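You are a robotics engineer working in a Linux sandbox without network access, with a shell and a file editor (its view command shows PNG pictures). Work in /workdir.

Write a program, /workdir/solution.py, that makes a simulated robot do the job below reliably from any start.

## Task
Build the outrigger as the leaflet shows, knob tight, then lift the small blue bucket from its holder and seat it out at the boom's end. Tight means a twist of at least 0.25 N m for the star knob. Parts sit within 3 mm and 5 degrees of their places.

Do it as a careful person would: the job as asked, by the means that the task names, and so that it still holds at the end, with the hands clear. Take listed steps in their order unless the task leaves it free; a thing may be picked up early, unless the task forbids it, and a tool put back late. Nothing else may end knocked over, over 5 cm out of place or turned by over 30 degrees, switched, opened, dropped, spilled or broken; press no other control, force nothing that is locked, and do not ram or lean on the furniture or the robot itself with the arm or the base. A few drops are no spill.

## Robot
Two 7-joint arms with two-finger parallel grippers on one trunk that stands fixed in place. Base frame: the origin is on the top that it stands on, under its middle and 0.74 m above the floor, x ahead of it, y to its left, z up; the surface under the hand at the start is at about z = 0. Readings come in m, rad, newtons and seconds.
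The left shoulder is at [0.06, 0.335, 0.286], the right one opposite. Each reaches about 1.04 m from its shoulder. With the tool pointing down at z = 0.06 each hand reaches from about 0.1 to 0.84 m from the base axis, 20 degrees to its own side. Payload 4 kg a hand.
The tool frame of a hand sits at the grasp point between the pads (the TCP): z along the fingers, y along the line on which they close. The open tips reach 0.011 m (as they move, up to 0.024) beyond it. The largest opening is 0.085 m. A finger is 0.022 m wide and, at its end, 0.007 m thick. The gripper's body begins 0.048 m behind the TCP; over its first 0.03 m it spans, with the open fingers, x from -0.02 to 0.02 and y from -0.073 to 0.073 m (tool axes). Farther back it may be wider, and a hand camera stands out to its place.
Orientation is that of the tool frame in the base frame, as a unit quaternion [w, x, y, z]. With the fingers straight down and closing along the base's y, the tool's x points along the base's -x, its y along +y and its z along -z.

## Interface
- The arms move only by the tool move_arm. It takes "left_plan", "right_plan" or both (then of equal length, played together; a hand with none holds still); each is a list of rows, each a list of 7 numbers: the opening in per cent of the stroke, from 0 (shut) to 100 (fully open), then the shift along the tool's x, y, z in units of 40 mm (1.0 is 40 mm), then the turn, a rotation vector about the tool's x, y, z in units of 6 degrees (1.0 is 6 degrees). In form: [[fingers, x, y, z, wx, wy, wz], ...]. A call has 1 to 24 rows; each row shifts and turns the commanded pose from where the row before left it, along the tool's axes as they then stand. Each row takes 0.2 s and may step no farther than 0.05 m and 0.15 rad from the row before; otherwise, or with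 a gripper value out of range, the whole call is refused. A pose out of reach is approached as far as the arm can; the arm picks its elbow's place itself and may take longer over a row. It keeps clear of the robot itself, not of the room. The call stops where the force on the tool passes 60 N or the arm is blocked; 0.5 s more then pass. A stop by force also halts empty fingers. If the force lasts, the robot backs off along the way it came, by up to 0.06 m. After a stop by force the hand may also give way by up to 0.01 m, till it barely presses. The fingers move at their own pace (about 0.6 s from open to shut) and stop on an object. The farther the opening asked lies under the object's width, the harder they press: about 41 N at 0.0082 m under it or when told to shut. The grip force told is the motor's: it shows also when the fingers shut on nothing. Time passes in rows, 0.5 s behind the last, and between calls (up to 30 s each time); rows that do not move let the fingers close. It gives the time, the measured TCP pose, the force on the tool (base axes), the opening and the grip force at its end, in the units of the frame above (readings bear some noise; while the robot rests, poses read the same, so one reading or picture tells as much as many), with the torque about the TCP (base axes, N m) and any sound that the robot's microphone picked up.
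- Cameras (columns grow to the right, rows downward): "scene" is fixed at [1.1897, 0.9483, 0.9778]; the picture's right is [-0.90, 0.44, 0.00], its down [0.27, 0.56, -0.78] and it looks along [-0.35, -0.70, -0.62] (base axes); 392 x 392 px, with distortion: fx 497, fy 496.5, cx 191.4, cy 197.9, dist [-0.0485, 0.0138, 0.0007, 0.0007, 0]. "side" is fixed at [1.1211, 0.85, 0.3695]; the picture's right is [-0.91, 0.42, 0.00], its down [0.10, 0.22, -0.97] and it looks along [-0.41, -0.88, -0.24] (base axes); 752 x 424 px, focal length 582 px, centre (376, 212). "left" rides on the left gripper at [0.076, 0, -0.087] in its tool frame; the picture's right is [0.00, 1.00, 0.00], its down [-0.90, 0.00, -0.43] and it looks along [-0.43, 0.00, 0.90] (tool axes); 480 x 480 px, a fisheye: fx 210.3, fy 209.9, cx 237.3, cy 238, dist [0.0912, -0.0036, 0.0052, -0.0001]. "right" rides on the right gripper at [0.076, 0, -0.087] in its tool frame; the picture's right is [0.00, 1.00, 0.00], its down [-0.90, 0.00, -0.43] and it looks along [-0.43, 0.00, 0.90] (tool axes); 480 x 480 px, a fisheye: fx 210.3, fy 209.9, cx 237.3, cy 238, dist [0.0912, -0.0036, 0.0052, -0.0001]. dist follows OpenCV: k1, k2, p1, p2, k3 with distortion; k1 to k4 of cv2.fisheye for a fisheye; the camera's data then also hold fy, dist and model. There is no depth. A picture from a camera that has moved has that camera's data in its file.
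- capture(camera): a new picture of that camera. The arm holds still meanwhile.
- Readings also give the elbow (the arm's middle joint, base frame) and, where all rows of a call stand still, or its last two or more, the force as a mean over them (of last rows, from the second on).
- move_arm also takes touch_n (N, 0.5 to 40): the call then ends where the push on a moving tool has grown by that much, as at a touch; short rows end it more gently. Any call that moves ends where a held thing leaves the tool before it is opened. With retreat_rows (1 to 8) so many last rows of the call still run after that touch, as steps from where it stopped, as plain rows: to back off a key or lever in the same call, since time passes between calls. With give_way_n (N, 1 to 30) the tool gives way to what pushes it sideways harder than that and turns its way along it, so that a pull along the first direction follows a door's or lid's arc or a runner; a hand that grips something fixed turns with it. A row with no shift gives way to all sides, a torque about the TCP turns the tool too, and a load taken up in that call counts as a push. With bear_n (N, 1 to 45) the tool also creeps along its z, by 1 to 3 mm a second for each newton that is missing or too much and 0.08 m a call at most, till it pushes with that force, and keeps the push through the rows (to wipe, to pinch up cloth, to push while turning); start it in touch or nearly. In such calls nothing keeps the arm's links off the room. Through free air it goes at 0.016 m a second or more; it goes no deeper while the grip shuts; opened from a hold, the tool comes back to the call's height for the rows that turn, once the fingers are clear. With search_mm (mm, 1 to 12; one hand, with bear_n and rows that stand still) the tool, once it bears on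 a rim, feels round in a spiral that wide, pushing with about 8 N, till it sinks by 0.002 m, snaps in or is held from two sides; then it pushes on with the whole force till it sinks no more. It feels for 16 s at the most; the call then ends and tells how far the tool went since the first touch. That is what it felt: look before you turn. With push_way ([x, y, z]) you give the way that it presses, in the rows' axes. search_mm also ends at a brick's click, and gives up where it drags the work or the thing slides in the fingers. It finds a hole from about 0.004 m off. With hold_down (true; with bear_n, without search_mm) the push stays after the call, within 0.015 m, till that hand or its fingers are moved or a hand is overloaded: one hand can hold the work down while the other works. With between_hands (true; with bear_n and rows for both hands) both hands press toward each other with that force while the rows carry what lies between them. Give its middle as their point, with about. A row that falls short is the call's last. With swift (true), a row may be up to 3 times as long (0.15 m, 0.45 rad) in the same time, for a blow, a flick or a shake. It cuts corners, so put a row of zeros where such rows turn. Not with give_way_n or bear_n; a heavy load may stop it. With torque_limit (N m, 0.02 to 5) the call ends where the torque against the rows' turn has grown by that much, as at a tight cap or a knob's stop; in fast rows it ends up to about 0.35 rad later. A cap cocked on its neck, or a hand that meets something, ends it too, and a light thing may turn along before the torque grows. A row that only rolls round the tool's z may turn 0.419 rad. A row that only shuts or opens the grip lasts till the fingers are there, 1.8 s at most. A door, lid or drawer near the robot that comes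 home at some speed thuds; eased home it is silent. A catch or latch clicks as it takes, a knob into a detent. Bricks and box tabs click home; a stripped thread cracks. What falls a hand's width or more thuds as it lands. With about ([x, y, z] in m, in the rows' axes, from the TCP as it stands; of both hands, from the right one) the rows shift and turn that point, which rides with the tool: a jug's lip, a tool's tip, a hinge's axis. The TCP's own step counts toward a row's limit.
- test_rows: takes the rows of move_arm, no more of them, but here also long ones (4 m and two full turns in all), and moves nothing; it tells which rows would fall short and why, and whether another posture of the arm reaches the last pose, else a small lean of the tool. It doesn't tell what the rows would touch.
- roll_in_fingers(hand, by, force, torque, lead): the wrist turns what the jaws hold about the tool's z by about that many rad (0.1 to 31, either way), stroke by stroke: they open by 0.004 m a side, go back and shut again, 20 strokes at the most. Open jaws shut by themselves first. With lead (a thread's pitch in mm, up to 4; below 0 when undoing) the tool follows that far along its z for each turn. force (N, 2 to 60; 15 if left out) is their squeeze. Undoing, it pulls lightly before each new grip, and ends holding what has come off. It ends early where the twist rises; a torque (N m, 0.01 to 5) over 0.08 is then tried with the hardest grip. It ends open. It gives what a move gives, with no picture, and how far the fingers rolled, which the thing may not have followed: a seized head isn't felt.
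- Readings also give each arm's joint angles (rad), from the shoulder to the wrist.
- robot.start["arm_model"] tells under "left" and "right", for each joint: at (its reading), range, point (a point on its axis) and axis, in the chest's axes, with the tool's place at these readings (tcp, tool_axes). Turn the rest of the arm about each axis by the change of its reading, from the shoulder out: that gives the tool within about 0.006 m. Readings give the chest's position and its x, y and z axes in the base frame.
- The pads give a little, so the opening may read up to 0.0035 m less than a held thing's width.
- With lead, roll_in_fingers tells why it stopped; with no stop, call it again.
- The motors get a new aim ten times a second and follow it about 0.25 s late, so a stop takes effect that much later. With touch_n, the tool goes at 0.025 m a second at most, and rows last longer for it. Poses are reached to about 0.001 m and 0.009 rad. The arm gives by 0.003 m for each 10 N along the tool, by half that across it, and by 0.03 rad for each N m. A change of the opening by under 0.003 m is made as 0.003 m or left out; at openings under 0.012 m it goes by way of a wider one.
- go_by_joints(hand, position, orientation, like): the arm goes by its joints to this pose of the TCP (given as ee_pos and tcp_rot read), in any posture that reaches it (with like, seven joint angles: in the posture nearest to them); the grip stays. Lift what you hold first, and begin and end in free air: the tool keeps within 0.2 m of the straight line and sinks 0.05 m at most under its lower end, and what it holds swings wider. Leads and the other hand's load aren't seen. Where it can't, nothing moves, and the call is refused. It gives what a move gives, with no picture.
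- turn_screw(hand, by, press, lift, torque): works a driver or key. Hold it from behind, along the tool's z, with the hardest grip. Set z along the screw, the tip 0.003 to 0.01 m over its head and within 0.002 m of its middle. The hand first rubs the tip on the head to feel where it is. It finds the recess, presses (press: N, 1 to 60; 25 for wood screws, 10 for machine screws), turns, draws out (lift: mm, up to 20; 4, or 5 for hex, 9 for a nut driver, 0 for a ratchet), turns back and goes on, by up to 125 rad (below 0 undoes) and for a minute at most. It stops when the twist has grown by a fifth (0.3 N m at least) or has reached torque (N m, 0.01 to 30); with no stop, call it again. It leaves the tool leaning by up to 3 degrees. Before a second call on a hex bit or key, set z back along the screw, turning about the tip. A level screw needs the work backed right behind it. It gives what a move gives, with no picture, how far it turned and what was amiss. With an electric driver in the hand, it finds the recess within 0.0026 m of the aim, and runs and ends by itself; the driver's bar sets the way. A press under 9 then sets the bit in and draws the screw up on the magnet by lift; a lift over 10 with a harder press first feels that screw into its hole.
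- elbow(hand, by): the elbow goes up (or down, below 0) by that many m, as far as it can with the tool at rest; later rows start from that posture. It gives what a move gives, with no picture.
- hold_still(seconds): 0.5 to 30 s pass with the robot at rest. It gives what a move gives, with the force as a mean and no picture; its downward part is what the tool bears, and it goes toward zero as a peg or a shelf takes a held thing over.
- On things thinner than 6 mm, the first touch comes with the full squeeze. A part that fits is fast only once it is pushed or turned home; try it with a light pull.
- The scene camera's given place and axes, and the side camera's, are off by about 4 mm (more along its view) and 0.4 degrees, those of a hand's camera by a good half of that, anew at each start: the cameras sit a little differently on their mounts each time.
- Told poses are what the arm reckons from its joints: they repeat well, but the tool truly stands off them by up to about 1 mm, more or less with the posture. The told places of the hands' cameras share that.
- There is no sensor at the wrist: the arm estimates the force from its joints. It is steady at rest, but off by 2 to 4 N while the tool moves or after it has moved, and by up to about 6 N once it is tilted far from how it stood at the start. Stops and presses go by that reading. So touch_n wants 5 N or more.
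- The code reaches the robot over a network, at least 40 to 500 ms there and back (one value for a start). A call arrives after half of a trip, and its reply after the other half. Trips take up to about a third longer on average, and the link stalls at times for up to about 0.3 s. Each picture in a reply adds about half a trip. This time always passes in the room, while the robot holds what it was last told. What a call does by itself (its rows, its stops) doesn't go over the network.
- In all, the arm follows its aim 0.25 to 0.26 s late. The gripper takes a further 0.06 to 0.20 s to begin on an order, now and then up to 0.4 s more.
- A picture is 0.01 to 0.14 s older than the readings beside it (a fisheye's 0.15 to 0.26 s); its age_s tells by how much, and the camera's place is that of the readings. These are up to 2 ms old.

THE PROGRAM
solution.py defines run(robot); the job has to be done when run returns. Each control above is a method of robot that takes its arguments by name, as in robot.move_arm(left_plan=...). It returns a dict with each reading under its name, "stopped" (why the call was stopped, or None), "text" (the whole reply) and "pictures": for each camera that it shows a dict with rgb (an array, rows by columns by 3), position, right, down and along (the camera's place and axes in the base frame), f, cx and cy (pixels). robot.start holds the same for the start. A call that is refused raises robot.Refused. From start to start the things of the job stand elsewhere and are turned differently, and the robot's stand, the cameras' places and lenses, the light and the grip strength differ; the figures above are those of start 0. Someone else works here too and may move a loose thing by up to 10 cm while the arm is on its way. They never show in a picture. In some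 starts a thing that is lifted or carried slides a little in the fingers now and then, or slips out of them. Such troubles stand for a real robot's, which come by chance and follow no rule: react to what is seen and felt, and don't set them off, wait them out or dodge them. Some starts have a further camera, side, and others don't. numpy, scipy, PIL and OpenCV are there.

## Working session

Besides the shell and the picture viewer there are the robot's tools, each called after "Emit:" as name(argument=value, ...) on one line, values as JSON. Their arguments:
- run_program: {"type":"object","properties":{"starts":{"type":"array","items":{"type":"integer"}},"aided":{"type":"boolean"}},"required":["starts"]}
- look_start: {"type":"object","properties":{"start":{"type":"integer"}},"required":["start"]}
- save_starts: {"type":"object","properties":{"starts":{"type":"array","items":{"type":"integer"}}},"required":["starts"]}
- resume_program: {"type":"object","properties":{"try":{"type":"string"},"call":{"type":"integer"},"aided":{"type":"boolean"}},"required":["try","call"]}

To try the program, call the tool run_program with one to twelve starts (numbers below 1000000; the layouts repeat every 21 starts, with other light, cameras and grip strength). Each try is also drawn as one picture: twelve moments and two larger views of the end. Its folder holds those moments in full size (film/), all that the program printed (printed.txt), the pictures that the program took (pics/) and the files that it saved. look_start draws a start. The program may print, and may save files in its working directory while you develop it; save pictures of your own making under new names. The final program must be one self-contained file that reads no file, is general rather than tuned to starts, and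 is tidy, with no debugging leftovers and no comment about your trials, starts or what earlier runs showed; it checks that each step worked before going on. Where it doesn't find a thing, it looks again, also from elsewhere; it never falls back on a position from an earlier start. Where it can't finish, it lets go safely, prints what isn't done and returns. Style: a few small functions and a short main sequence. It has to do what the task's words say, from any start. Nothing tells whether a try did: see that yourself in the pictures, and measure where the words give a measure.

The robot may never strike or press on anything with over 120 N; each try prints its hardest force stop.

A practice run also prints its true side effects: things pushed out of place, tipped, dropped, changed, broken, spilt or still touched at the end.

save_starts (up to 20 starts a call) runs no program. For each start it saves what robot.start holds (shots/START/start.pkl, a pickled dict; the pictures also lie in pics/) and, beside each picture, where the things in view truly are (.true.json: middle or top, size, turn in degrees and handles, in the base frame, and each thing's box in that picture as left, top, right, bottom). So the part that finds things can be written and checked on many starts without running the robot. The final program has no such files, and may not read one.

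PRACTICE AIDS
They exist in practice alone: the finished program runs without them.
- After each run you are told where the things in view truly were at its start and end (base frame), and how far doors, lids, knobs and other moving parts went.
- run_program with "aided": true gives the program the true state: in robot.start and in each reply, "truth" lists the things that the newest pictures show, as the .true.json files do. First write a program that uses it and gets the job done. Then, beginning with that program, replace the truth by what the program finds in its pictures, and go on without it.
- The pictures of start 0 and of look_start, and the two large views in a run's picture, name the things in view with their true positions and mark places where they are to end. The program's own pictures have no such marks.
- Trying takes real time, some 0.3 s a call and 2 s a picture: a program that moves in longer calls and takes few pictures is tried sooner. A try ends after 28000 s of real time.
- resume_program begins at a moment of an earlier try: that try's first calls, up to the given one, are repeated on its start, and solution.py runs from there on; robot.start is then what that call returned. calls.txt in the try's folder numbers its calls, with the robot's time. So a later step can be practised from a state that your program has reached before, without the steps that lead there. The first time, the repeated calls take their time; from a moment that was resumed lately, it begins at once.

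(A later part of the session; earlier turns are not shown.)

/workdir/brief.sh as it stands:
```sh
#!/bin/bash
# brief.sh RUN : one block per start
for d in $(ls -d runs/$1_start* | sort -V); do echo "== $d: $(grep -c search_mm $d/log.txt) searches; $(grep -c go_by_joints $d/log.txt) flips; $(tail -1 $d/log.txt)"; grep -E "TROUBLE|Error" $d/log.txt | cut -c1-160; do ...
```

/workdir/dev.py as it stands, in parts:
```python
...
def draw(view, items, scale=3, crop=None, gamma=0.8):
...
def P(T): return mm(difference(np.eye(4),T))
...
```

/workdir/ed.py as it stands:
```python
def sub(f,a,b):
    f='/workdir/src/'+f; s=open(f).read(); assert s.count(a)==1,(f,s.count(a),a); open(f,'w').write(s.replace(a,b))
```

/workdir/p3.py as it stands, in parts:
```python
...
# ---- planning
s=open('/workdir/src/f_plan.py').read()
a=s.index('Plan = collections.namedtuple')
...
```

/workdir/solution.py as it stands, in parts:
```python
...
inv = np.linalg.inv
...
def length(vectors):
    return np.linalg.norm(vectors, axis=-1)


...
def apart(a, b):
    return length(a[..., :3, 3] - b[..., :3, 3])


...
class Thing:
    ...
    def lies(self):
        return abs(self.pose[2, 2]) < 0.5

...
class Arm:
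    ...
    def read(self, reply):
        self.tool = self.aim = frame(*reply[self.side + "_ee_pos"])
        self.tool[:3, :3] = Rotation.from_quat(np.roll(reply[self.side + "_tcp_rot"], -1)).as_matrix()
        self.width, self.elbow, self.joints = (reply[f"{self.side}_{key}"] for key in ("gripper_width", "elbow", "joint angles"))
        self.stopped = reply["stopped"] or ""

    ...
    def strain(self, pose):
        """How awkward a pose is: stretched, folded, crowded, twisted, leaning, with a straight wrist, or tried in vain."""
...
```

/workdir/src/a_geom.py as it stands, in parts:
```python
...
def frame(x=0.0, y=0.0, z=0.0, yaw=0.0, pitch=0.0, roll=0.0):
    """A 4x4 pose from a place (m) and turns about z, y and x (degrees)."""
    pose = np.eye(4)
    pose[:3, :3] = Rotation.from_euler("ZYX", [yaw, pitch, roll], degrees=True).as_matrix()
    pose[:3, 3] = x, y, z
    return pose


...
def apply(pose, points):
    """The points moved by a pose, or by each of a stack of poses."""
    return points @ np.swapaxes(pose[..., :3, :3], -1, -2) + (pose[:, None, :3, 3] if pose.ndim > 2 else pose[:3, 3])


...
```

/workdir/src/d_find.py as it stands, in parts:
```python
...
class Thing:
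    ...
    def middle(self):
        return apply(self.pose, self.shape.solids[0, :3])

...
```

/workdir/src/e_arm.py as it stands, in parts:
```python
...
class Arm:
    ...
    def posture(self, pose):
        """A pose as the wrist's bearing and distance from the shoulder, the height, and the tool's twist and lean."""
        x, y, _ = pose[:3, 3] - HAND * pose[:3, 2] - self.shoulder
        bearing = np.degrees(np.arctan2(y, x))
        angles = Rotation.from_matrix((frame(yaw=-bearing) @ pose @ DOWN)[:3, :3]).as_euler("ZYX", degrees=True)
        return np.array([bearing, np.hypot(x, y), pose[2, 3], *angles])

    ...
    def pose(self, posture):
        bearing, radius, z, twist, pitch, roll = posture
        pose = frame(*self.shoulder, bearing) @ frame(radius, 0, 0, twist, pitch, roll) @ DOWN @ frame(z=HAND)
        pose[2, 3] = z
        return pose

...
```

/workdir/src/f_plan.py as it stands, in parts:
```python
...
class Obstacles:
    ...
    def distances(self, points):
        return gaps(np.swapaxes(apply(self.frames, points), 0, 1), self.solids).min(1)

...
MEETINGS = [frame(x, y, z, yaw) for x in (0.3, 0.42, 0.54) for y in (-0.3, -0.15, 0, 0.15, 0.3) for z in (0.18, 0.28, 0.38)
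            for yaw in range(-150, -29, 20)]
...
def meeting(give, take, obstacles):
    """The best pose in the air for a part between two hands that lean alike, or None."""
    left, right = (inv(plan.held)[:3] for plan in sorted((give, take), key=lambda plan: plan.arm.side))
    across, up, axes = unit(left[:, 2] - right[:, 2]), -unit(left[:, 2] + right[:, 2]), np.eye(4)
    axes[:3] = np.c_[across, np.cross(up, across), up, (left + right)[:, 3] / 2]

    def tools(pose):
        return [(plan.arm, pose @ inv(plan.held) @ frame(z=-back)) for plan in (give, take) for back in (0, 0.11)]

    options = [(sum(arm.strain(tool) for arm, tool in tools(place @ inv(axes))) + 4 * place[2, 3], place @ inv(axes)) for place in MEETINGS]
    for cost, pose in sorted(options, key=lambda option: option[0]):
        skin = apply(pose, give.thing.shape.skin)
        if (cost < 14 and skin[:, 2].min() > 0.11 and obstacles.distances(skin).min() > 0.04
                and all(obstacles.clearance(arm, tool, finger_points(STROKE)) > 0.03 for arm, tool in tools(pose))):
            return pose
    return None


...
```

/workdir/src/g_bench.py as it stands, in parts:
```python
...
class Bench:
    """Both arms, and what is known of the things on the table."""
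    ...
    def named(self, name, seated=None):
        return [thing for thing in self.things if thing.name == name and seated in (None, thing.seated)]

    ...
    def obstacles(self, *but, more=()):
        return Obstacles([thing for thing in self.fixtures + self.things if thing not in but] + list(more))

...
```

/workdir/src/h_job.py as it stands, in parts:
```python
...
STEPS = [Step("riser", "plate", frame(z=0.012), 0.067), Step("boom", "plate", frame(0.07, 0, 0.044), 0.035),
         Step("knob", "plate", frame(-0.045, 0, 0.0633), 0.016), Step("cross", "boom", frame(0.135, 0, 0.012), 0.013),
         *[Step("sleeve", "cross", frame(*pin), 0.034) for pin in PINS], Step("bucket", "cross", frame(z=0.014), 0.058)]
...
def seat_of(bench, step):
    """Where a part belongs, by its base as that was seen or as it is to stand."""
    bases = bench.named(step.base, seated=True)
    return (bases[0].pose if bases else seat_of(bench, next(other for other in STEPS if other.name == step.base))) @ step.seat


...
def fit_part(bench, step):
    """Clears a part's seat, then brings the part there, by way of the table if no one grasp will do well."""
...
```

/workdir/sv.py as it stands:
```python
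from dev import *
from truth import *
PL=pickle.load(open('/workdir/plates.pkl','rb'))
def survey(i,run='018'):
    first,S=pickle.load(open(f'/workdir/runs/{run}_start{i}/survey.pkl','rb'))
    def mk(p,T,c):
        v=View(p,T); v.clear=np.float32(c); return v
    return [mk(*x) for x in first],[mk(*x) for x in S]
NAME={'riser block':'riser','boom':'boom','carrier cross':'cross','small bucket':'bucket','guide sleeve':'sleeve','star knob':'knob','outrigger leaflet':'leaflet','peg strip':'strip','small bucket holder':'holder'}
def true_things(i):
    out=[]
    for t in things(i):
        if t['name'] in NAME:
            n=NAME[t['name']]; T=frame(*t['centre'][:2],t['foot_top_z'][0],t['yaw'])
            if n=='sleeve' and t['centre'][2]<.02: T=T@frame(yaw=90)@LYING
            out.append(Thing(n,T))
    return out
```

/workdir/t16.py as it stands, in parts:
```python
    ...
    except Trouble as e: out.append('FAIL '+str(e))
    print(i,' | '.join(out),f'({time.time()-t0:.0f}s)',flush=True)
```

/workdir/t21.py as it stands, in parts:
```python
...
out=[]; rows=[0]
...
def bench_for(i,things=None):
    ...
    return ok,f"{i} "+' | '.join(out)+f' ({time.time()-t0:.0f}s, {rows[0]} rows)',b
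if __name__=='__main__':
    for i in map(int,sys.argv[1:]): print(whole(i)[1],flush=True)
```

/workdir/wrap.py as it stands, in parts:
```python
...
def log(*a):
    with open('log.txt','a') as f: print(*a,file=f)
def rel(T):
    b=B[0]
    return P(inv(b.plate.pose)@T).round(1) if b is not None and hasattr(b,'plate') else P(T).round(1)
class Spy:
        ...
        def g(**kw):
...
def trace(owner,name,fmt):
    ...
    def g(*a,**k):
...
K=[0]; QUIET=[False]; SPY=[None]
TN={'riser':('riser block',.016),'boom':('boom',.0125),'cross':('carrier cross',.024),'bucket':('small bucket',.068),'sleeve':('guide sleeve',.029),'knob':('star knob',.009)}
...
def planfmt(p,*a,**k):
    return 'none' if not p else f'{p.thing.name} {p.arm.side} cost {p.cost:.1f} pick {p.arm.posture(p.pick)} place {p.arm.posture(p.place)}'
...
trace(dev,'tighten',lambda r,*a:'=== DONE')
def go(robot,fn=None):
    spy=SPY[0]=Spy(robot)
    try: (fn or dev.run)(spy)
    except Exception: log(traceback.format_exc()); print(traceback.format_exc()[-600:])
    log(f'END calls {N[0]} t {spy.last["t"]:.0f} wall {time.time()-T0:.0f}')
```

```bash
cd /workdir && cat > t49.py <<'E'
# planner stress: one part fallen over somewhere on the bare table near its way
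from t21 import *
import t21
LAST=[None]
_pd=dev.put_down
def pd(b,plan,*a):
    LAST[0]=plan.arm.load; _pd(b,plan,*a)
dev.put_down=pd
def inspect(b,name,c,views=()):
    t=Thing(name,LAST[0].pose); t.tumbled=t.pose[2,2]<.99; return [t]
Bench.inspect=inspect
_ho=dev.hand_over
def ho(b,g,t):
    out.append(f"HAND {g.arm.posture(g.place).round(2)[[0,1,2,3,4,5]].tolist()} {t.arm.posture(t.pick).round(2).tolist()} at {g.place[:3,3].round(2)} place t{np.degrees(np.arccos(-t.place[2,2])):.0f}".replace('.0,',','))
    _ho(b,g,t)
dev.hand_over=ho
ATT={'riser':[(0,90)],'boom':[(-2.6,180),(0,90)],'knob':[(0,180),(90,0)],'cross':[(0,180)],'bucket':[(84,0)]}
CASES=[(n,a) for n in ATT for a in ATT[n]]
def case(seed):
    rng=np.random.default_rng(seed); i=seed%21; name,(pitch,roll)=CASES[(seed//21+seed)%len(CASES)]
    t0=time.time(); out.clear(); b=bench_for(i); k=[s.name for s in STEPS].index(name)
    for st in STEPS[:k]:
        p=b.named(st.name,False)[0]; p.pose=seat_of(b,st); p.seated=True
    t=b.named(name)[0]; home=t.pose[:3,3].copy(); seat=seat_of(b,STEPS[k])[:3,3]
    for _ in range(999):
        t.pose=frame(yaw=rng.uniform(0,360),pitch=pitch,roll=roll); sk=apply(t.pose,t.shape.skin)
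        c=home+rng.uniform(0,1)*(seat-home)+rng.normal(0,.05,3); t.pose=frame(c[0],c[1],-sk[:,2].min())@t.pose; t.tumbled=True
        if b.obstacles(t).distances(apply(t.pose,t.shape.skin)*(1,1,0)+(0,0,.002)).min()>.004 and b.obstacles(t).distances(apply(t.pose,t.shape.skin)).min()>.004: break
    out.append(f'{name} {pitch},{roll} at {P(inv(b.plate.pose)@t.pose)[:2].round()}'); ok=True
    try: fit_part(b,STEPS[k])
    except Trouble as e: out.append('FAIL '+str(e)); ok=False
    print('ok ' if ok else 'BAD',seed,' | '.join(out),f'({time.time()-t0:.0f}s)',flush=True)
if __name__=='__main__':
    for s in (range(int(sys.argv[1]),int(sys.argv[2])) if len(sys.argv)==3 else map(int,sys.argv[2:])): case(s)
E
(timeout 500 python3 t49.py 0 10 > v/o1.txt 2>&1 & timeout 500 python3 t49.py 10 21 > v/o2.txt 2>&1; wait); cat v/o1.txt v/o2.txt | cut -c1-330
```

```text
ok  0 riser 0,90 at [87. 56.] | rise>TABLE:l c1.4 t50 | HAND [-19.06, 0.49, 0.31, 44.04, 13.84, -27.17] [17.59, 0.53, 0.25, -55.85, 19.86, 23.3] at [0.52 0.02 0.31] place t40 | rise:r c0.1 (15s)
ok  1 boom -2.6,180 at [  -8. -145.] | slee>TABLE:r c0.2 | boom>TABLE:l c0.4 t20 | HAND [-21.4, 0.62, 0.27, 91.4, 53.7, -0.0] [-11.03, 0.39, 0.29, -98.97, 53.7, 0.0] at [ 0.55 -0.13  0.27] place t50 | boom:l c0.2 | settle:l c0.0 t0 r0 (10s)
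ok  2 boom 0,90 at [  68. -137.] | slee>TABLE:l c0.0 | boom>TABLE:l c0.3 | HAND [32.54, 0.36, 0.28, 127.46, 0, 45.0] [66.44, 0.44, 0.28, 93.56, -0, -45.0] at [0.29 0.32 0.28] place t0 | boom:l c0.2 | settle:l c0.0 t0 r0 (14s)
ok  3 knob 0,180 at [-264. -161.] | knob>TABLE:r c0.9 t50 | HAND [39.14, 0.62, 0.18, -86.82, 36.43, 28.4] [23.44, 0.52, 0.18, 108.88, 36.43, 28.4] at [0.54 0.28 0.18] place t50 | knob:r c0.0 (6s)
ok  4 knob 90,0 at [-115. -132.] | knob>TABLE:l c0.3 t20 | HAND [33.51, 0.43, 0.28, -123.51, -55, -0.0] [45.13, 0.51, 0.28, 134.87, -0, -55.0] at [0.42 0.31 0.28] place t0 | knob:r c0.0 (6s)
ok  5 cross 0,180 at [264.  26.] | cros>TABLE:r c0.9 t50 | HAND [-31.22, 0.33, 0.23, -78.78, 40, -0.0] [-44.51, 0.61, 0.33, 114.51, 40, -0.0] at [ 0.41 -0.32  0.23] place t50 | cros:l c0.0 (7s)
ok  6 bucket 84,0 at [214.  17.] | buck>TABLE:l c1.3 t42 | slow6 | buck:l c0.1 (9s)
ok  7 riser 0,90 at [ -83. -173.] | rise>TABLE:r c0.4 t20 | HAND [71.63, 0.46, 0.27, 98.89, 9.49, -41.59] [26.53, 0.38, 0.29, -61.07, -12.94, -40.8] at [0.27 0.3  0.27] place t15 | rise:r c0.1 (9s)
ok  8 boom -2.6,180 at [  89. -109.] | slee>TABLE:r c0.2 | boom>TABLE:r c2.0 t50 | HAND [26.06, 0.62, 0.26, -96.06, 41.3, 0.0] [4, 0.41, 0.3, 106, 41.3, -0.0] at [0.55 0.13 0.26] place t50 | boom:r c0.3 | settle:r c0.2 t0 r0 (16s)
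ok  9 boom 0,90 at [ 120. -111.] | slee>TABLE:r c0.1 | slee>TABLE:r c0.0 | boom>TABLE:l c0.3 | HAND [19.59, 0.58, 0.18, -39.59, -0, -45.0] [44.27, 0.58, 0.18, 115.73, -0, -45.0] at [0.53 0.32 0.18] place t0 | boom:l c0.2 | settle:l c0.0 t0 r0 (13s)
ok  10 knob 0,180 at [-136. -135.] | knob>TABLE:l c2.3 t50 | HAND [23.44, 0.52, 0.28, 108.88, 36.43, 28.4] [39.14, 0.62, 0.28, -86.82, 36.43, 28.4] at [0.54 0.32 0.28] place t50 | knob:l c0.3 t10 (6s)
ok  11 knob 90,0 at [-210. -111.] | knob>TABLE:r c0.1 t15 r15 | knob>TABLE:r c0.9 t20 | HAND [45.13, 0.51, 0.28, 44.87, -55, -0.0] [33.51, 0.43, 0.28, 146.49, 0, 55.0] at [0.42 0.29 0.28] place t0 | knob:r c0.0 (10s)
ok  12 cross 0,180 at [317.  24.] | cros>TABLE:r c1.4 t50 | HAND [44.51, 0.61, 0.23, -114.51, 40, 0.0] [31.22, 0.33, 0.33, 78.78, 40, 0.0] at [0.43 0.28 0.23] place t50 | cros:r c0.1 (6s)
BAD 13 bucket 84,0 at [319.  19.] | buck>TABLE:r c1.1 t42 | slow6 | buck:l c0.1 | FAIL there is no clear way for the left arm (70s)
ok  14 riser 0,90 at [-66.  89.] | rise>TABLE:l c0.6 t20 | HAND [32.38, 0.35, 0.29, -41.85, 9.49, -41.59] [65.96, 0.45, 0.27, 79.5, -12.94, -40.8] at [0.28 0.32 0.29] place t15 | rise:r c0.1 (10s)
ok  15 boom -2.6,180 at [ 159. -114.] | boom>TABLE:r c1.4 t50 | HAND [-7.74, 0.28, 0.39, -102.26, 43.7, 0.0] [-30.79, 0.51, 0.37, 100.79, 43.7, -0.0] at [ 0.41 -0.17  0.39] place t40 | boom:r c0.7 | settle:l c0.8 t0 r0 (10s)
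BAD 16 boom 0,90 at [  74. -191.] | cros>TABLE:r c0.0 | slee>TABLE:r c0.0 | slee>TABLE:l c0.2 | boom>TABLE:r c1.4 t20 | slow7 | boom>TABLE:r c1.4 t30 | FAIL there is no way to bring the boom to its seat (31s)
BAD 17 knob 0,180 at [-235. -105.] | knob>TABLE:r c2.8 t15 | slow2 | HAND [34.95, 0.59, 0.28, 132.4, -22.69, -59.81] [28.83, 0.55, 0.28, 95.7, 57.56, 30.15] at [0.54 0.28 0.28] place t50 | OVER0.114 | FAIL there is no clear way for the left arm (14s)
ok  18 knob 90,0 at [-151.  -78.] | knob>TABLE:r c0.3 t15 r15 | knob>TABLE:l c0.3 t20 | HAND [29.81, 0.45, 0.18, -81.76, -53.47, -14.67] [33.44, 0.69, 0.18, -15.52, 2.96, 54.79] at [0.53 0.31 0.18] place t10 | knob:r c0.3 t10 (15s)
ok  19 cross 0,180 at [275.  -7.] | cros>TABLE:r c1.2 t50 | HAND [44.51, 0.61, 0.23, -114.51, 40, 0.0] [31.22, 0.33, 0.33, 78.78, 40, 0.0] at [0.43 0.28 0.23] place t50 | cros:r c0.0 (5s)
BAD 20 bucket 84,0 at [ -76. -111.] | FAIL there is no way to bring the bucket to its seat (2s)
```

```bash
cd /workdir && python3 - <<'E'
from ed import sub
sub('f_plan.py','''    options = [(sum(arm.strain(tool) for arm, tool in tools(place @ inv(axes))) + 4 * place[2, 3], place @ inv(axes)) for place in MEETINGS]
''','''    options = [(sum(arm.strain(tool) for arm, tool in tools(place @ inv(axes))) + 4 * apart(place, take.place), place @ inv(axes))
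               for place in MEETINGS]
''')
sub('f_plan.py','cost < 14 and','cost < 15 and')
s=open('wrap.py').read()
s=s.replace("def go(robot,fn=None):",'''_fallen=dev.fallen
def desc(t): T=t.pose; return f"{rel(frame(*t.middle()))[:3].round()} tilt {np.degrees(np.arccos(T[2,2].clip(-1,1))):.0f} slopes {np.degrees(np.arcsin(T[2,:2].clip(-1,1))).round()} {'T' if t.tumbled else 'up'}"
def fallen(views,name,centre,known):
    share,t=_fallen(views,name,centre,known); K[0]+=1
    tr=[x for x in getattr(SPY[0],'all',{}).values() if x['name']==TN[name][0]]; tr=sorted(tr,key=lambda x:length(x['centre']-t.middle()))[:1]
    log(f'fallen[{K[0]}] {name} {len(views)} views share {share:.2f} {desc(t)}'+(f" TRUE tilt {tr[0].get('tilt',0)} err {((apply(t.pose,np.array([0,0,TN[name][1]]))-tr[0]['centre'])*1000).round()}" if tr else ''))
    cv2.imwrite(f'fit{K[0]:02d}_fallen_{name}.jpg',np.hstack([draw(v,[(t.shape,t.pose)],1) for v in views]))
    pickle.dump(([(v.picture,v.pose,v.clear>0) for v in views],name,centre,[(k.name,k.pose) for k in known],t.pose,tr),open(f'fallen{K[0]:02d}.pkl','wb'))
    return share,t
dev.fallen=fallen
trace(dev,'hand_over',lambda r,b,g,t:f'=== {g.thing.name} {g.arm.posture(g.place)} {t.arm.posture(t.pick)}')
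trace(dev,'plan_handover',lambda p,*a:planfmt(p) if not p else planfmt(p)+' THEN '+planfmt(p.then))
def go(robot,fn=None):''')
s=s.replace('''{"L"*int(t.lies())}\'''','''{"L"*int(t.lies())}{"T"*int(t.tumbled)}\'''')
open('wrap.py','w').write(s)
E
cat stub_chaos.py; cat > stub_chaos.py <<'E'
import sys; sys.path.insert(0,'/workdir')
import chaos
def run(robot): chaos.go(robot,collect=False,most=2,stop=True)
E
cp stub_chaos.py solution.py; sed -i 's/grep -E "TROUBLE|Error"/grep -E "TROUBLE|Error|DROP|^fallen|^hand_over|DONE"/' brief.sh
```

```text
import sys; sys.path.insert(0,'/workdir')
import chaos
def run(robot): chaos.go(robot)
```

Emit:
run_program(starts=[145,147,166,137,172,130], aided=true)

```text
start 145: the program ran to its end; ended at 1523 s after 601 calls; force stops 0; side effects: none; picture: runs/031_start145/film.png
truly, at the start (base frame, m): riser block middle [0.574, -0.051, 0.016], turned 133.0 degrees; boom middle [0.518, 0.106, 0.013], turned 136.0 degrees; carrier cross middle [0.222, 0.166, 0.024], turned -112.0 degrees; small bucket middle [0.576, -0.348, 0.082], turned 115.0 degrees; guide sleeve middle [0.367, 0.061, 0.029], turned -124.0 degrees; guide sleeve middle [0.325, 0.373, 0.029], turned 145.0 degrees; guide sleeve middle [0.362, 0.318, 0.029], turned 171.0 degrees; guide sleeve middle [0.098, 0.235, 0.029], turned 136.0 degrees; star knob middle [0.72, -0.065, 0.009], turned 164.0 degrees; peg strip middle [0.297, 0.311, 0.013], turned 135.0 degrees; outrigger leaflet middle [0.221, -0.192, 0.133], turned 142.0 degrees; small bucket handle middle [0.626, -0.325, 0.109], turned to -25.0 degrees (shut -25.0, open 205.0); small bucket holder middle [0.576, -0.348, 0.03], turned 115.0 degrees
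truly, at the end (base frame, m): riser block middle [0.46, -0.063, 0.028], turned 135.0 degrees; boom middle [0.518, 0.106, 0.013], turned 136.0 degrees; carrier cross middle [0.222, 0.166, 0.024], turned -112.0 degrees; small bucket middle [0.576, -0.348, 0.082], turned 115.0 degrees; guide sleeve middle [0.455, 0.064, 0.029], turned 30.0 degrees; guide sleeve middle [0.325, 0.373, 0.029], turned 145.0 degrees; guide sleeve middle [0.362, 0.318, 0.029], turned 171.0 degrees; guide sleeve middle [0.098, 0.235, 0.029], turned 136.0 degrees; star knob middle [0.72, -0.065, 0.009], turned 164.0 degrees; peg strip middle [0.297, 0.311, 0.013], turned 135.0 degrees; outrigger leaflet middle [0.221, -0.192, 0.133], turned 142.0 degrees; small bucket handle middle [0.626, -0.325, 0.109], turned to -25.0 degrees (shut -25.0, open 205.0)
truly, parts that move: small bucket handle turns from -25 (shut) to 205 (open) degrees: -25 at the start, -25 to -25 on the way, -25 at the end; light switch rocker turns from -7 (shut) to 7 (open) degrees: 7 at the start, 7 to 7 on the way, 7 at the end
Looking again: the riser is not where it was.
Looking again: dropped on purpose.
Looking again: there is no way to bring the riser to its seat.
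Looking again: there is no way to bring the riser to its seat.
Looking again: the held thing left the tool.
Stopped: the held thing left the tool. Not done: riser, boom, knob, cross, sleeve, sleeve, sleeve, sleeve, bucket.

start 147: the program ran to its end; ended at 456 s after 174 calls; force stops 0; side effects: none; picture: runs/031_start147/film.png
truly, at the start (base frame, m): riser block middle [0.528, -0.121, 0.016], turned 89.0 degrees; boom middle [0.755, -0.159, 0.013], turned 93.0 degrees; carrier cross middle [0.529, 0.314, 0.024], turned -159.0 degrees; small bucket middle [0.596, -0.473, 0.082], turned 93.0 degrees; guide sleeve middle [0.854, -0.022, 0.029], turned -43.0 degrees; guide sleeve middle [0.843, 0.149, 0.029], turned -10.0 degrees; guide sleeve middle [0.691, 0.119, 0.029], turned -63.0 degrees; guide sleeve middle [0.708, 0.253, 0.029], turned -96.0 degrees; star knob middle [0.773, -0.427, 0.009], turned -78.0 degrees; outrigger leaflet middle [0.356, -0.217, 0.133], turned 99.0 degrees; small bucket handle middle [0.65, -0.47, 0.109], turned to -25.0 degrees (shut -25.0, open 205.0); small bucket holder middle [0.596, -0.473, 0.03], turned 93.0 degrees; calculator middle [0.31, 0.35, 0.01], turned 104.0 degrees
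truly, at the end (base frame, m): riser block middle [0.605, -0.22, 0.028], turned 89.0 degrees; boom middle [0.605, -0.15, 0.057], turned 90.0 degrees; carrier cross middle [0.529, 0.314, 0.024], turned -159.0 degrees; small bucket middle [0.596, -0.473, 0.082], turned 93.0 degrees; guide sleeve middle [0.854, -0.022, 0.029], turned -43.0 degrees; guide sleeve middle [0.843, 0.149, 0.029], turned -10.0 degrees; guide sleeve middle [0.691, 0.119, 0.029], turned -63.0 degrees; guide sleeve middle [0.708, 0.253, 0.029], turned -96.0 degrees; star knob middle [0.773, -0.427, 0.009], turned -78.0 degrees; outrigger leaflet middle [0.356, -0.217, 0.133], turned 99.0 degrees; small bucket handle middle [0.65, -0.47, 0.109], turned to -25.0 degrees (shut -25.0, open 205.0); small bucket holder middle [0.596, -0.473, 0.03], turned 93.0 degrees; peg strip middle [0.78, 0.16, 0.013], turned 90.0 degrees
truly, parts that move: small bucket handle turns from -25 (shut) to 205 (open) degrees: -25 at the start, -25 to -25 on the way, -25 at the end; light switch rocker turns from -7 (shut) to 7 (open) degrees: 7 at the start, 7 to 7 on the way, 7 at the end
Looking again: dropped on purpose.
Looking again: dropped on purpose.
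Stopped: enough. Not done: knob, cross, sleeve, sleeve, sleeve, sleeve, bucket.

start 166: the program ran to its end; ended at 885 s after 309 calls; force stops 0; side effects: none; picture: runs/031_start166/film.png
truly, at the start (base frame, m): riser block middle [0.574, -0.051, 0.016], turned 133.0 degrees; boom middle [0.518, 0.106, 0.013], turned 136.0 degrees; carrier cross middle [0.222, 0.166, 0.024], turned -112.0 degrees; small bucket middle [0.576, -0.348, 0.082], turned 115.0 degrees; guide sleeve middle [0.367, 0.061, 0.029], turned -124.0 degrees; guide sleeve middle [0.325, 0.373, 0.029], turned 145.0 degrees; guide sleeve middle [0.362, 0.318, 0.029], turned 171.0 degrees; guide sleeve middle [0.098, 0.235, 0.029], turned 136.0 degrees; star knob middle [0.72, -0.065, 0.009], turned 164.0 degrees; outrigger leaflet middle [0.221, -0.192, 0.133], turned 142.0 degrees; small bucket handle middle [0.626, -0.325, 0.109], turned to -25.0 degrees (shut -25.0, open 205.0); peg strip middle [0.297, 0.311, 0.013], turned 135.0 degrees; small bucket holder middle [0.576, -0.348, 0.03], turned 115.0 degrees
truly, at the end (base frame, m): riser block middle [0.442, -0.081, 0.028], turned 135.0 degrees; boom middle [0.393, -0.032, 0.057], turned 135.0 degrees; carrier cross middle [0.222, 0.166, 0.024], turned -112.0 degrees; small bucket middle [0.576, -0.348, 0.082], turned 115.0 degrees; guide sleeve middle [0.393, 0.097, 0.008], turned -36.0 degrees; guide sleeve middle [0.325, 0.373, 0.029], turned 145.0 degrees; guide sleeve middle [0.362, 0.318, 0.029], turned 171.0 degrees; guide sleeve middle [0.098, 0.235, 0.029], turned 136.0 degrees; star knob middle [0.72, -0.065, 0.009], turned 164.0 degrees; outrigger leaflet middle [0.221, -0.192, 0.133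], turned 142.0 degrees; small bucket handle middle [0.626, -0.325, 0.109], turned to -25.0 degrees (shut -25.0, open 205.0); small bucket holder middle [0.576, -0.348, 0.03], turned 115.0 degrees; mug middle [0.544, -0.601, 0.048], turned -25.0 degrees
truly, parts that move: small bucket handle turns from -25 (shut) to 205 (open) degrees: -25 at the start, -25 to -25 on the way, -25 at the end; light switch rocker turns from -7 (shut) to 7 (open) degrees: 7 at the start, 7 to 7 on the way, 7 at the end
Looking again: dropped on purpose.
Looking again: there is no way to bring the boom to its seat.
Looking again: there is no way to bring the boom to its seat.
Looking again: dropped on purpose.
Stopped: enough. Not done: knob, cross, sleeve, sleeve, sleeve, sleeve, bucket.

start 137: the program ran to its end; ended at 1219 s after 375 calls; force stops 0; side effects: none; picture: runs/031_start137/film.png
truly, at the start (base frame, m): riser block middle [0.597, -0.015, 0.016], turned 142.0 degrees; boom middle [0.65, 0.03, 0.013], turned 133.0 degrees; carrier cross middle [0.153, 0.177, 0.024], turned -72.0 degrees; small bucket middle [0.694, -0.273, 0.082], turned 153.0 degrees; guide sleeve middle [0.372, 0.047, 0.029], turned -164.0 degrees; guide sleeve middle [0.256, 0.345, 0.029], turned -46.0 degrees; guide sleeve middle [0.48, 0.078, 0.029], turned 2.0 degrees; guide sleeve middle [0.49, 0.155, 0.029], turned 102.0 degrees; star knob middle [0.808, -0.141, 0.009], turned -111.0 degrees; outrigger leaflet middle [0.315, -0.277, 0.133], turned 140.0 degrees; small bucket handle middle [0.719, -0.225, 0.109], turned to -25.0 degrees (shut -25.0, open 205.0); peg strip middle [0.368, 0.311, 0.013], turned 135.0 degrees; small bucket holder middle [0.694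, -0.273, 0.03], turned 153.0 degrees
truly, at the end (base frame, m): riser block middle [0.334, -0.143, 0.018], turned 141.0 degrees; boom middle [0.651, 0.03, 0.013], turned 133.0 degrees; carrier cross middle [0.153, 0.177, 0.024], turned -72.0 degrees; small bucket middle [0.694, -0.273, 0.082], turned 153.0 degrees; guide sleeve middle [0.372, 0.047, 0.029], turned -164.0 degrees; guide sleeve middle [0.256, 0.345, 0.029], turned -46.0 degrees; guide sleeve middle [0.476, 0.086, 0.029], turned 1.0 degrees; guide sleeve middle [0.49, 0.155, 0.029], turned 102.0 degrees; star knob middle [0.808, -0.141, 0.009], turned -111.0 degrees; outrigger leaflet middle [0.314, -0.279, 0.133], turned 140.0 degrees; cube middle [0.078, -0.799, 0.078], turned -25.0 degrees; folded teal t-shirt middle [0.144, -0.783, 0.052], turned -45.0 degrees; folded teal t-shirt middle [0.144, -0.782, 0.031], turned -44.0 degrees; folded teal t-shirt middle [0.151, -0.785, 0.01], turned -46.0 degrees
truly, parts that move: small bucket handle turns from -25 (shut) to 205 (open) degrees: -25 at the start, -25 to -25 on the way, -25 at the end; light switch rocker turns from -7 (shut) to 7 (open) degrees: 7 at the start, 7 to 7 on the way, 7 at the end
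Looking again: dropped on purpose.
Looking again: dropped on purpose.
Looking again: there is no way to bring the riser to its seat.
Looking again: there is no way to bring the riser to its seat.
Looking again: there is no way to bring the riser to its seat.
Stopped: there is no way to bring the riser to its seat. Not done: riser, boom, knob, cross, sleeve, sleeve, sleeve, sleeve, bucket.

start 172: the program ran to its end; ended at 646 s after 225 calls; force stops 0; side effects: none; picture: runs/031_start172/film.png
truly, at the start (base frame, m): riser block middle [0.348, 0.034, 0.016], turned 18.0 degrees; boom middle [0.64, 0.058, 0.013], turned -37.0 degrees; carrier cross middle [0.164, 0.17, 0.024], turned -58.0 degrees; small bucket middle [0.652, -0.293, 0.082], turned 135.0 degrees; guide sleeve middle [0.487, 0.17, 0.029], turned 169.0 degrees; guide sleeve middle [0.438, 0.339, 0.029], turned -80.0 degrees; guide sleeve middle [0.518, 0.199, 0.029], turned 95.0 degrees; guide sleeve middle [0.318, 0.216, 0.029], turned -23.0 degrees; star knob middle [0.668, -0.09, 0.009], turned -169.0 degrees; outrigger leaflet middle [0.271, -0.229, 0.133], turned 128.0 degrees; peg strip middle [0.368, 0.311, 0.013], turned 135.0 degrees; small bucket handle middle [0.69, -0.255, 0.109], turned to -25.0 degrees (shut -25.0, open 205.0); small bucket holder middle [0.652, -0.293, 0.03], turned 135.0 degrees
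truly, at the end (base frame, m): riser block middle [0.513, -0.082, 0.028], turned -45.0 degrees; boom middle [0.649, -0.011, 0.013], turned -44.0 degrees; carrier cross middle [0.164, 0.17, 0.024], turned -58.0 degrees; small bucket middle [0.652, -0.293, 0.082], turned 135.0 degrees; guide sleeve middle [0.487, 0.17, 0.029], turned 169.0 degrees; guide sleeve middle [0.438, 0.339, 0.029], turned -80.0 degrees; guide sleeve middle [0.518, 0.199, 0.029], turned 95.0 degrees; guide sleeve middle [0.318, 0.216, 0.029], turned -23.0 degrees; star knob middle [0.668, -0.09, 0.009], turned -169.0 degrees; small bucket handle middle [0.69, -0.255, 0.109], turned to -25.0 degrees (shut -25.0, open 205.0); small bucket holder middle [0.652, -0.293, 0.03], turned 135.0 degrees; outrigger leaflet middle [0.271, -0.229, 0.133], turned 128.0 degrees; peg strip middle [0.368, 0.311, 0.013], turned 135.0 degrees
truly, parts that move: small bucket handle turns from -25 (shut) to 205 (open) degrees: -25 at the start, -25 to -25 on the way, -25 at the end; light switch rocker turns from -7 (shut) to 7 (open) degrees: 7 at the start, 7 to 7 on the way, 7 at the end
Looking again: the boom is not where it was.
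Looking again: there is no way to bring the boom to its seat.
Looking again: there is no way to bring the boom to its seat.
Looking again: there is no way to bring the boom to its seat.
Looking again: there is no way to bring the boom to its seat.
Stopped: there is no way to bring the boom to its seat. Not done: boom, knob, cross, sleeve, sleeve, sleeve, sleeve, bucket.

start 130: the program ran to its end; ended at 483 s after 158 calls; force stops 0; side effects: none; picture: runs/031_start130/film.png
truly, at the start (base frame, m): riser block middle [0.348, 0.034, 0.016], turned 18.0 degrees; boom middle [0.64, 0.058, 0.013], turned -37.0 degrees; carrier cross middle [0.164, 0.17, 0.024], turned -58.0 degrees; small bucket middle [0.652, -0.293, 0.082], turned 135.0 degrees; guide sleeve middle [0.487, 0.17, 0.029], turned 169.0 degrees; guide sleeve middle [0.438, 0.339, 0.029], turned -80.0 degrees; guide sleeve middle [0.518, 0.199, 0.029], turned 95.0 degrees; guide sleeve middle [0.318, 0.216, 0.029], turned -23.0 degrees; star knob middle [0.668, -0.09, 0.009], turned -169.0 degrees; outrigger leaflet middle [0.271, -0.229, 0.133], turned 128.0 degrees; peg strip middle [0.368, 0.311, 0.013], turned 135.0 degrees; small bucket handle middle [0.69, -0.255, 0.109], turned to -25.0 degrees (shut -25.0, open 205.0)
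truly, at the end (base frame, m): riser block middle [0.513, -0.082, 0.028], turned -45.0 degrees; boom middle [0.64, 0.058, 0.013], turned -37.0 degrees; carrier cross middle [0.164, 0.17, 0.024], turned -58.0 degrees; small bucket middle [0.652, -0.293, 0.082], turned 135.0 degrees; guide sleeve middle [0.487, 0.17, 0.029], turned 169.0 degrees; guide sleeve middle [0.438, 0.339, 0.029], turned -80.0 degrees; guide sleeve middle [0.518, 0.199, 0.029], turned 95.0 degrees; guide sleeve middle [0.318, 0.216, 0.029], turned -23.0 degrees; star knob middle [0.668, -0.09, 0.009], turned -169.0 degrees; small bucket handle middle [0.69, -0.255, 0.109], turned to -25.0 degrees (shut -25.0, open 205.0); outrigger leaflet middle [0.271, -0.229, 0.133], turned 128.0 degrees; small bucket holder middle [0.652, -0.293, 0.03], turned 135.0 degrees
truly, parts that move: small bucket handle turns from -25 (shut) to 205 (open) degrees: -25 at the start, -25 to -25 on the way, -25 at the end; light switch rocker turns from -7 (shut) to 7 (open) degrees: 7 at the start, 7 to 7 on the way, 7 at the end
Looking again: dropped on purpose.
Looking again: dropped on purpose.
Stopped: enough. Not done: boom, knob, cross, sleeve, sleeve, sleeve, sleeve, bucket.
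```

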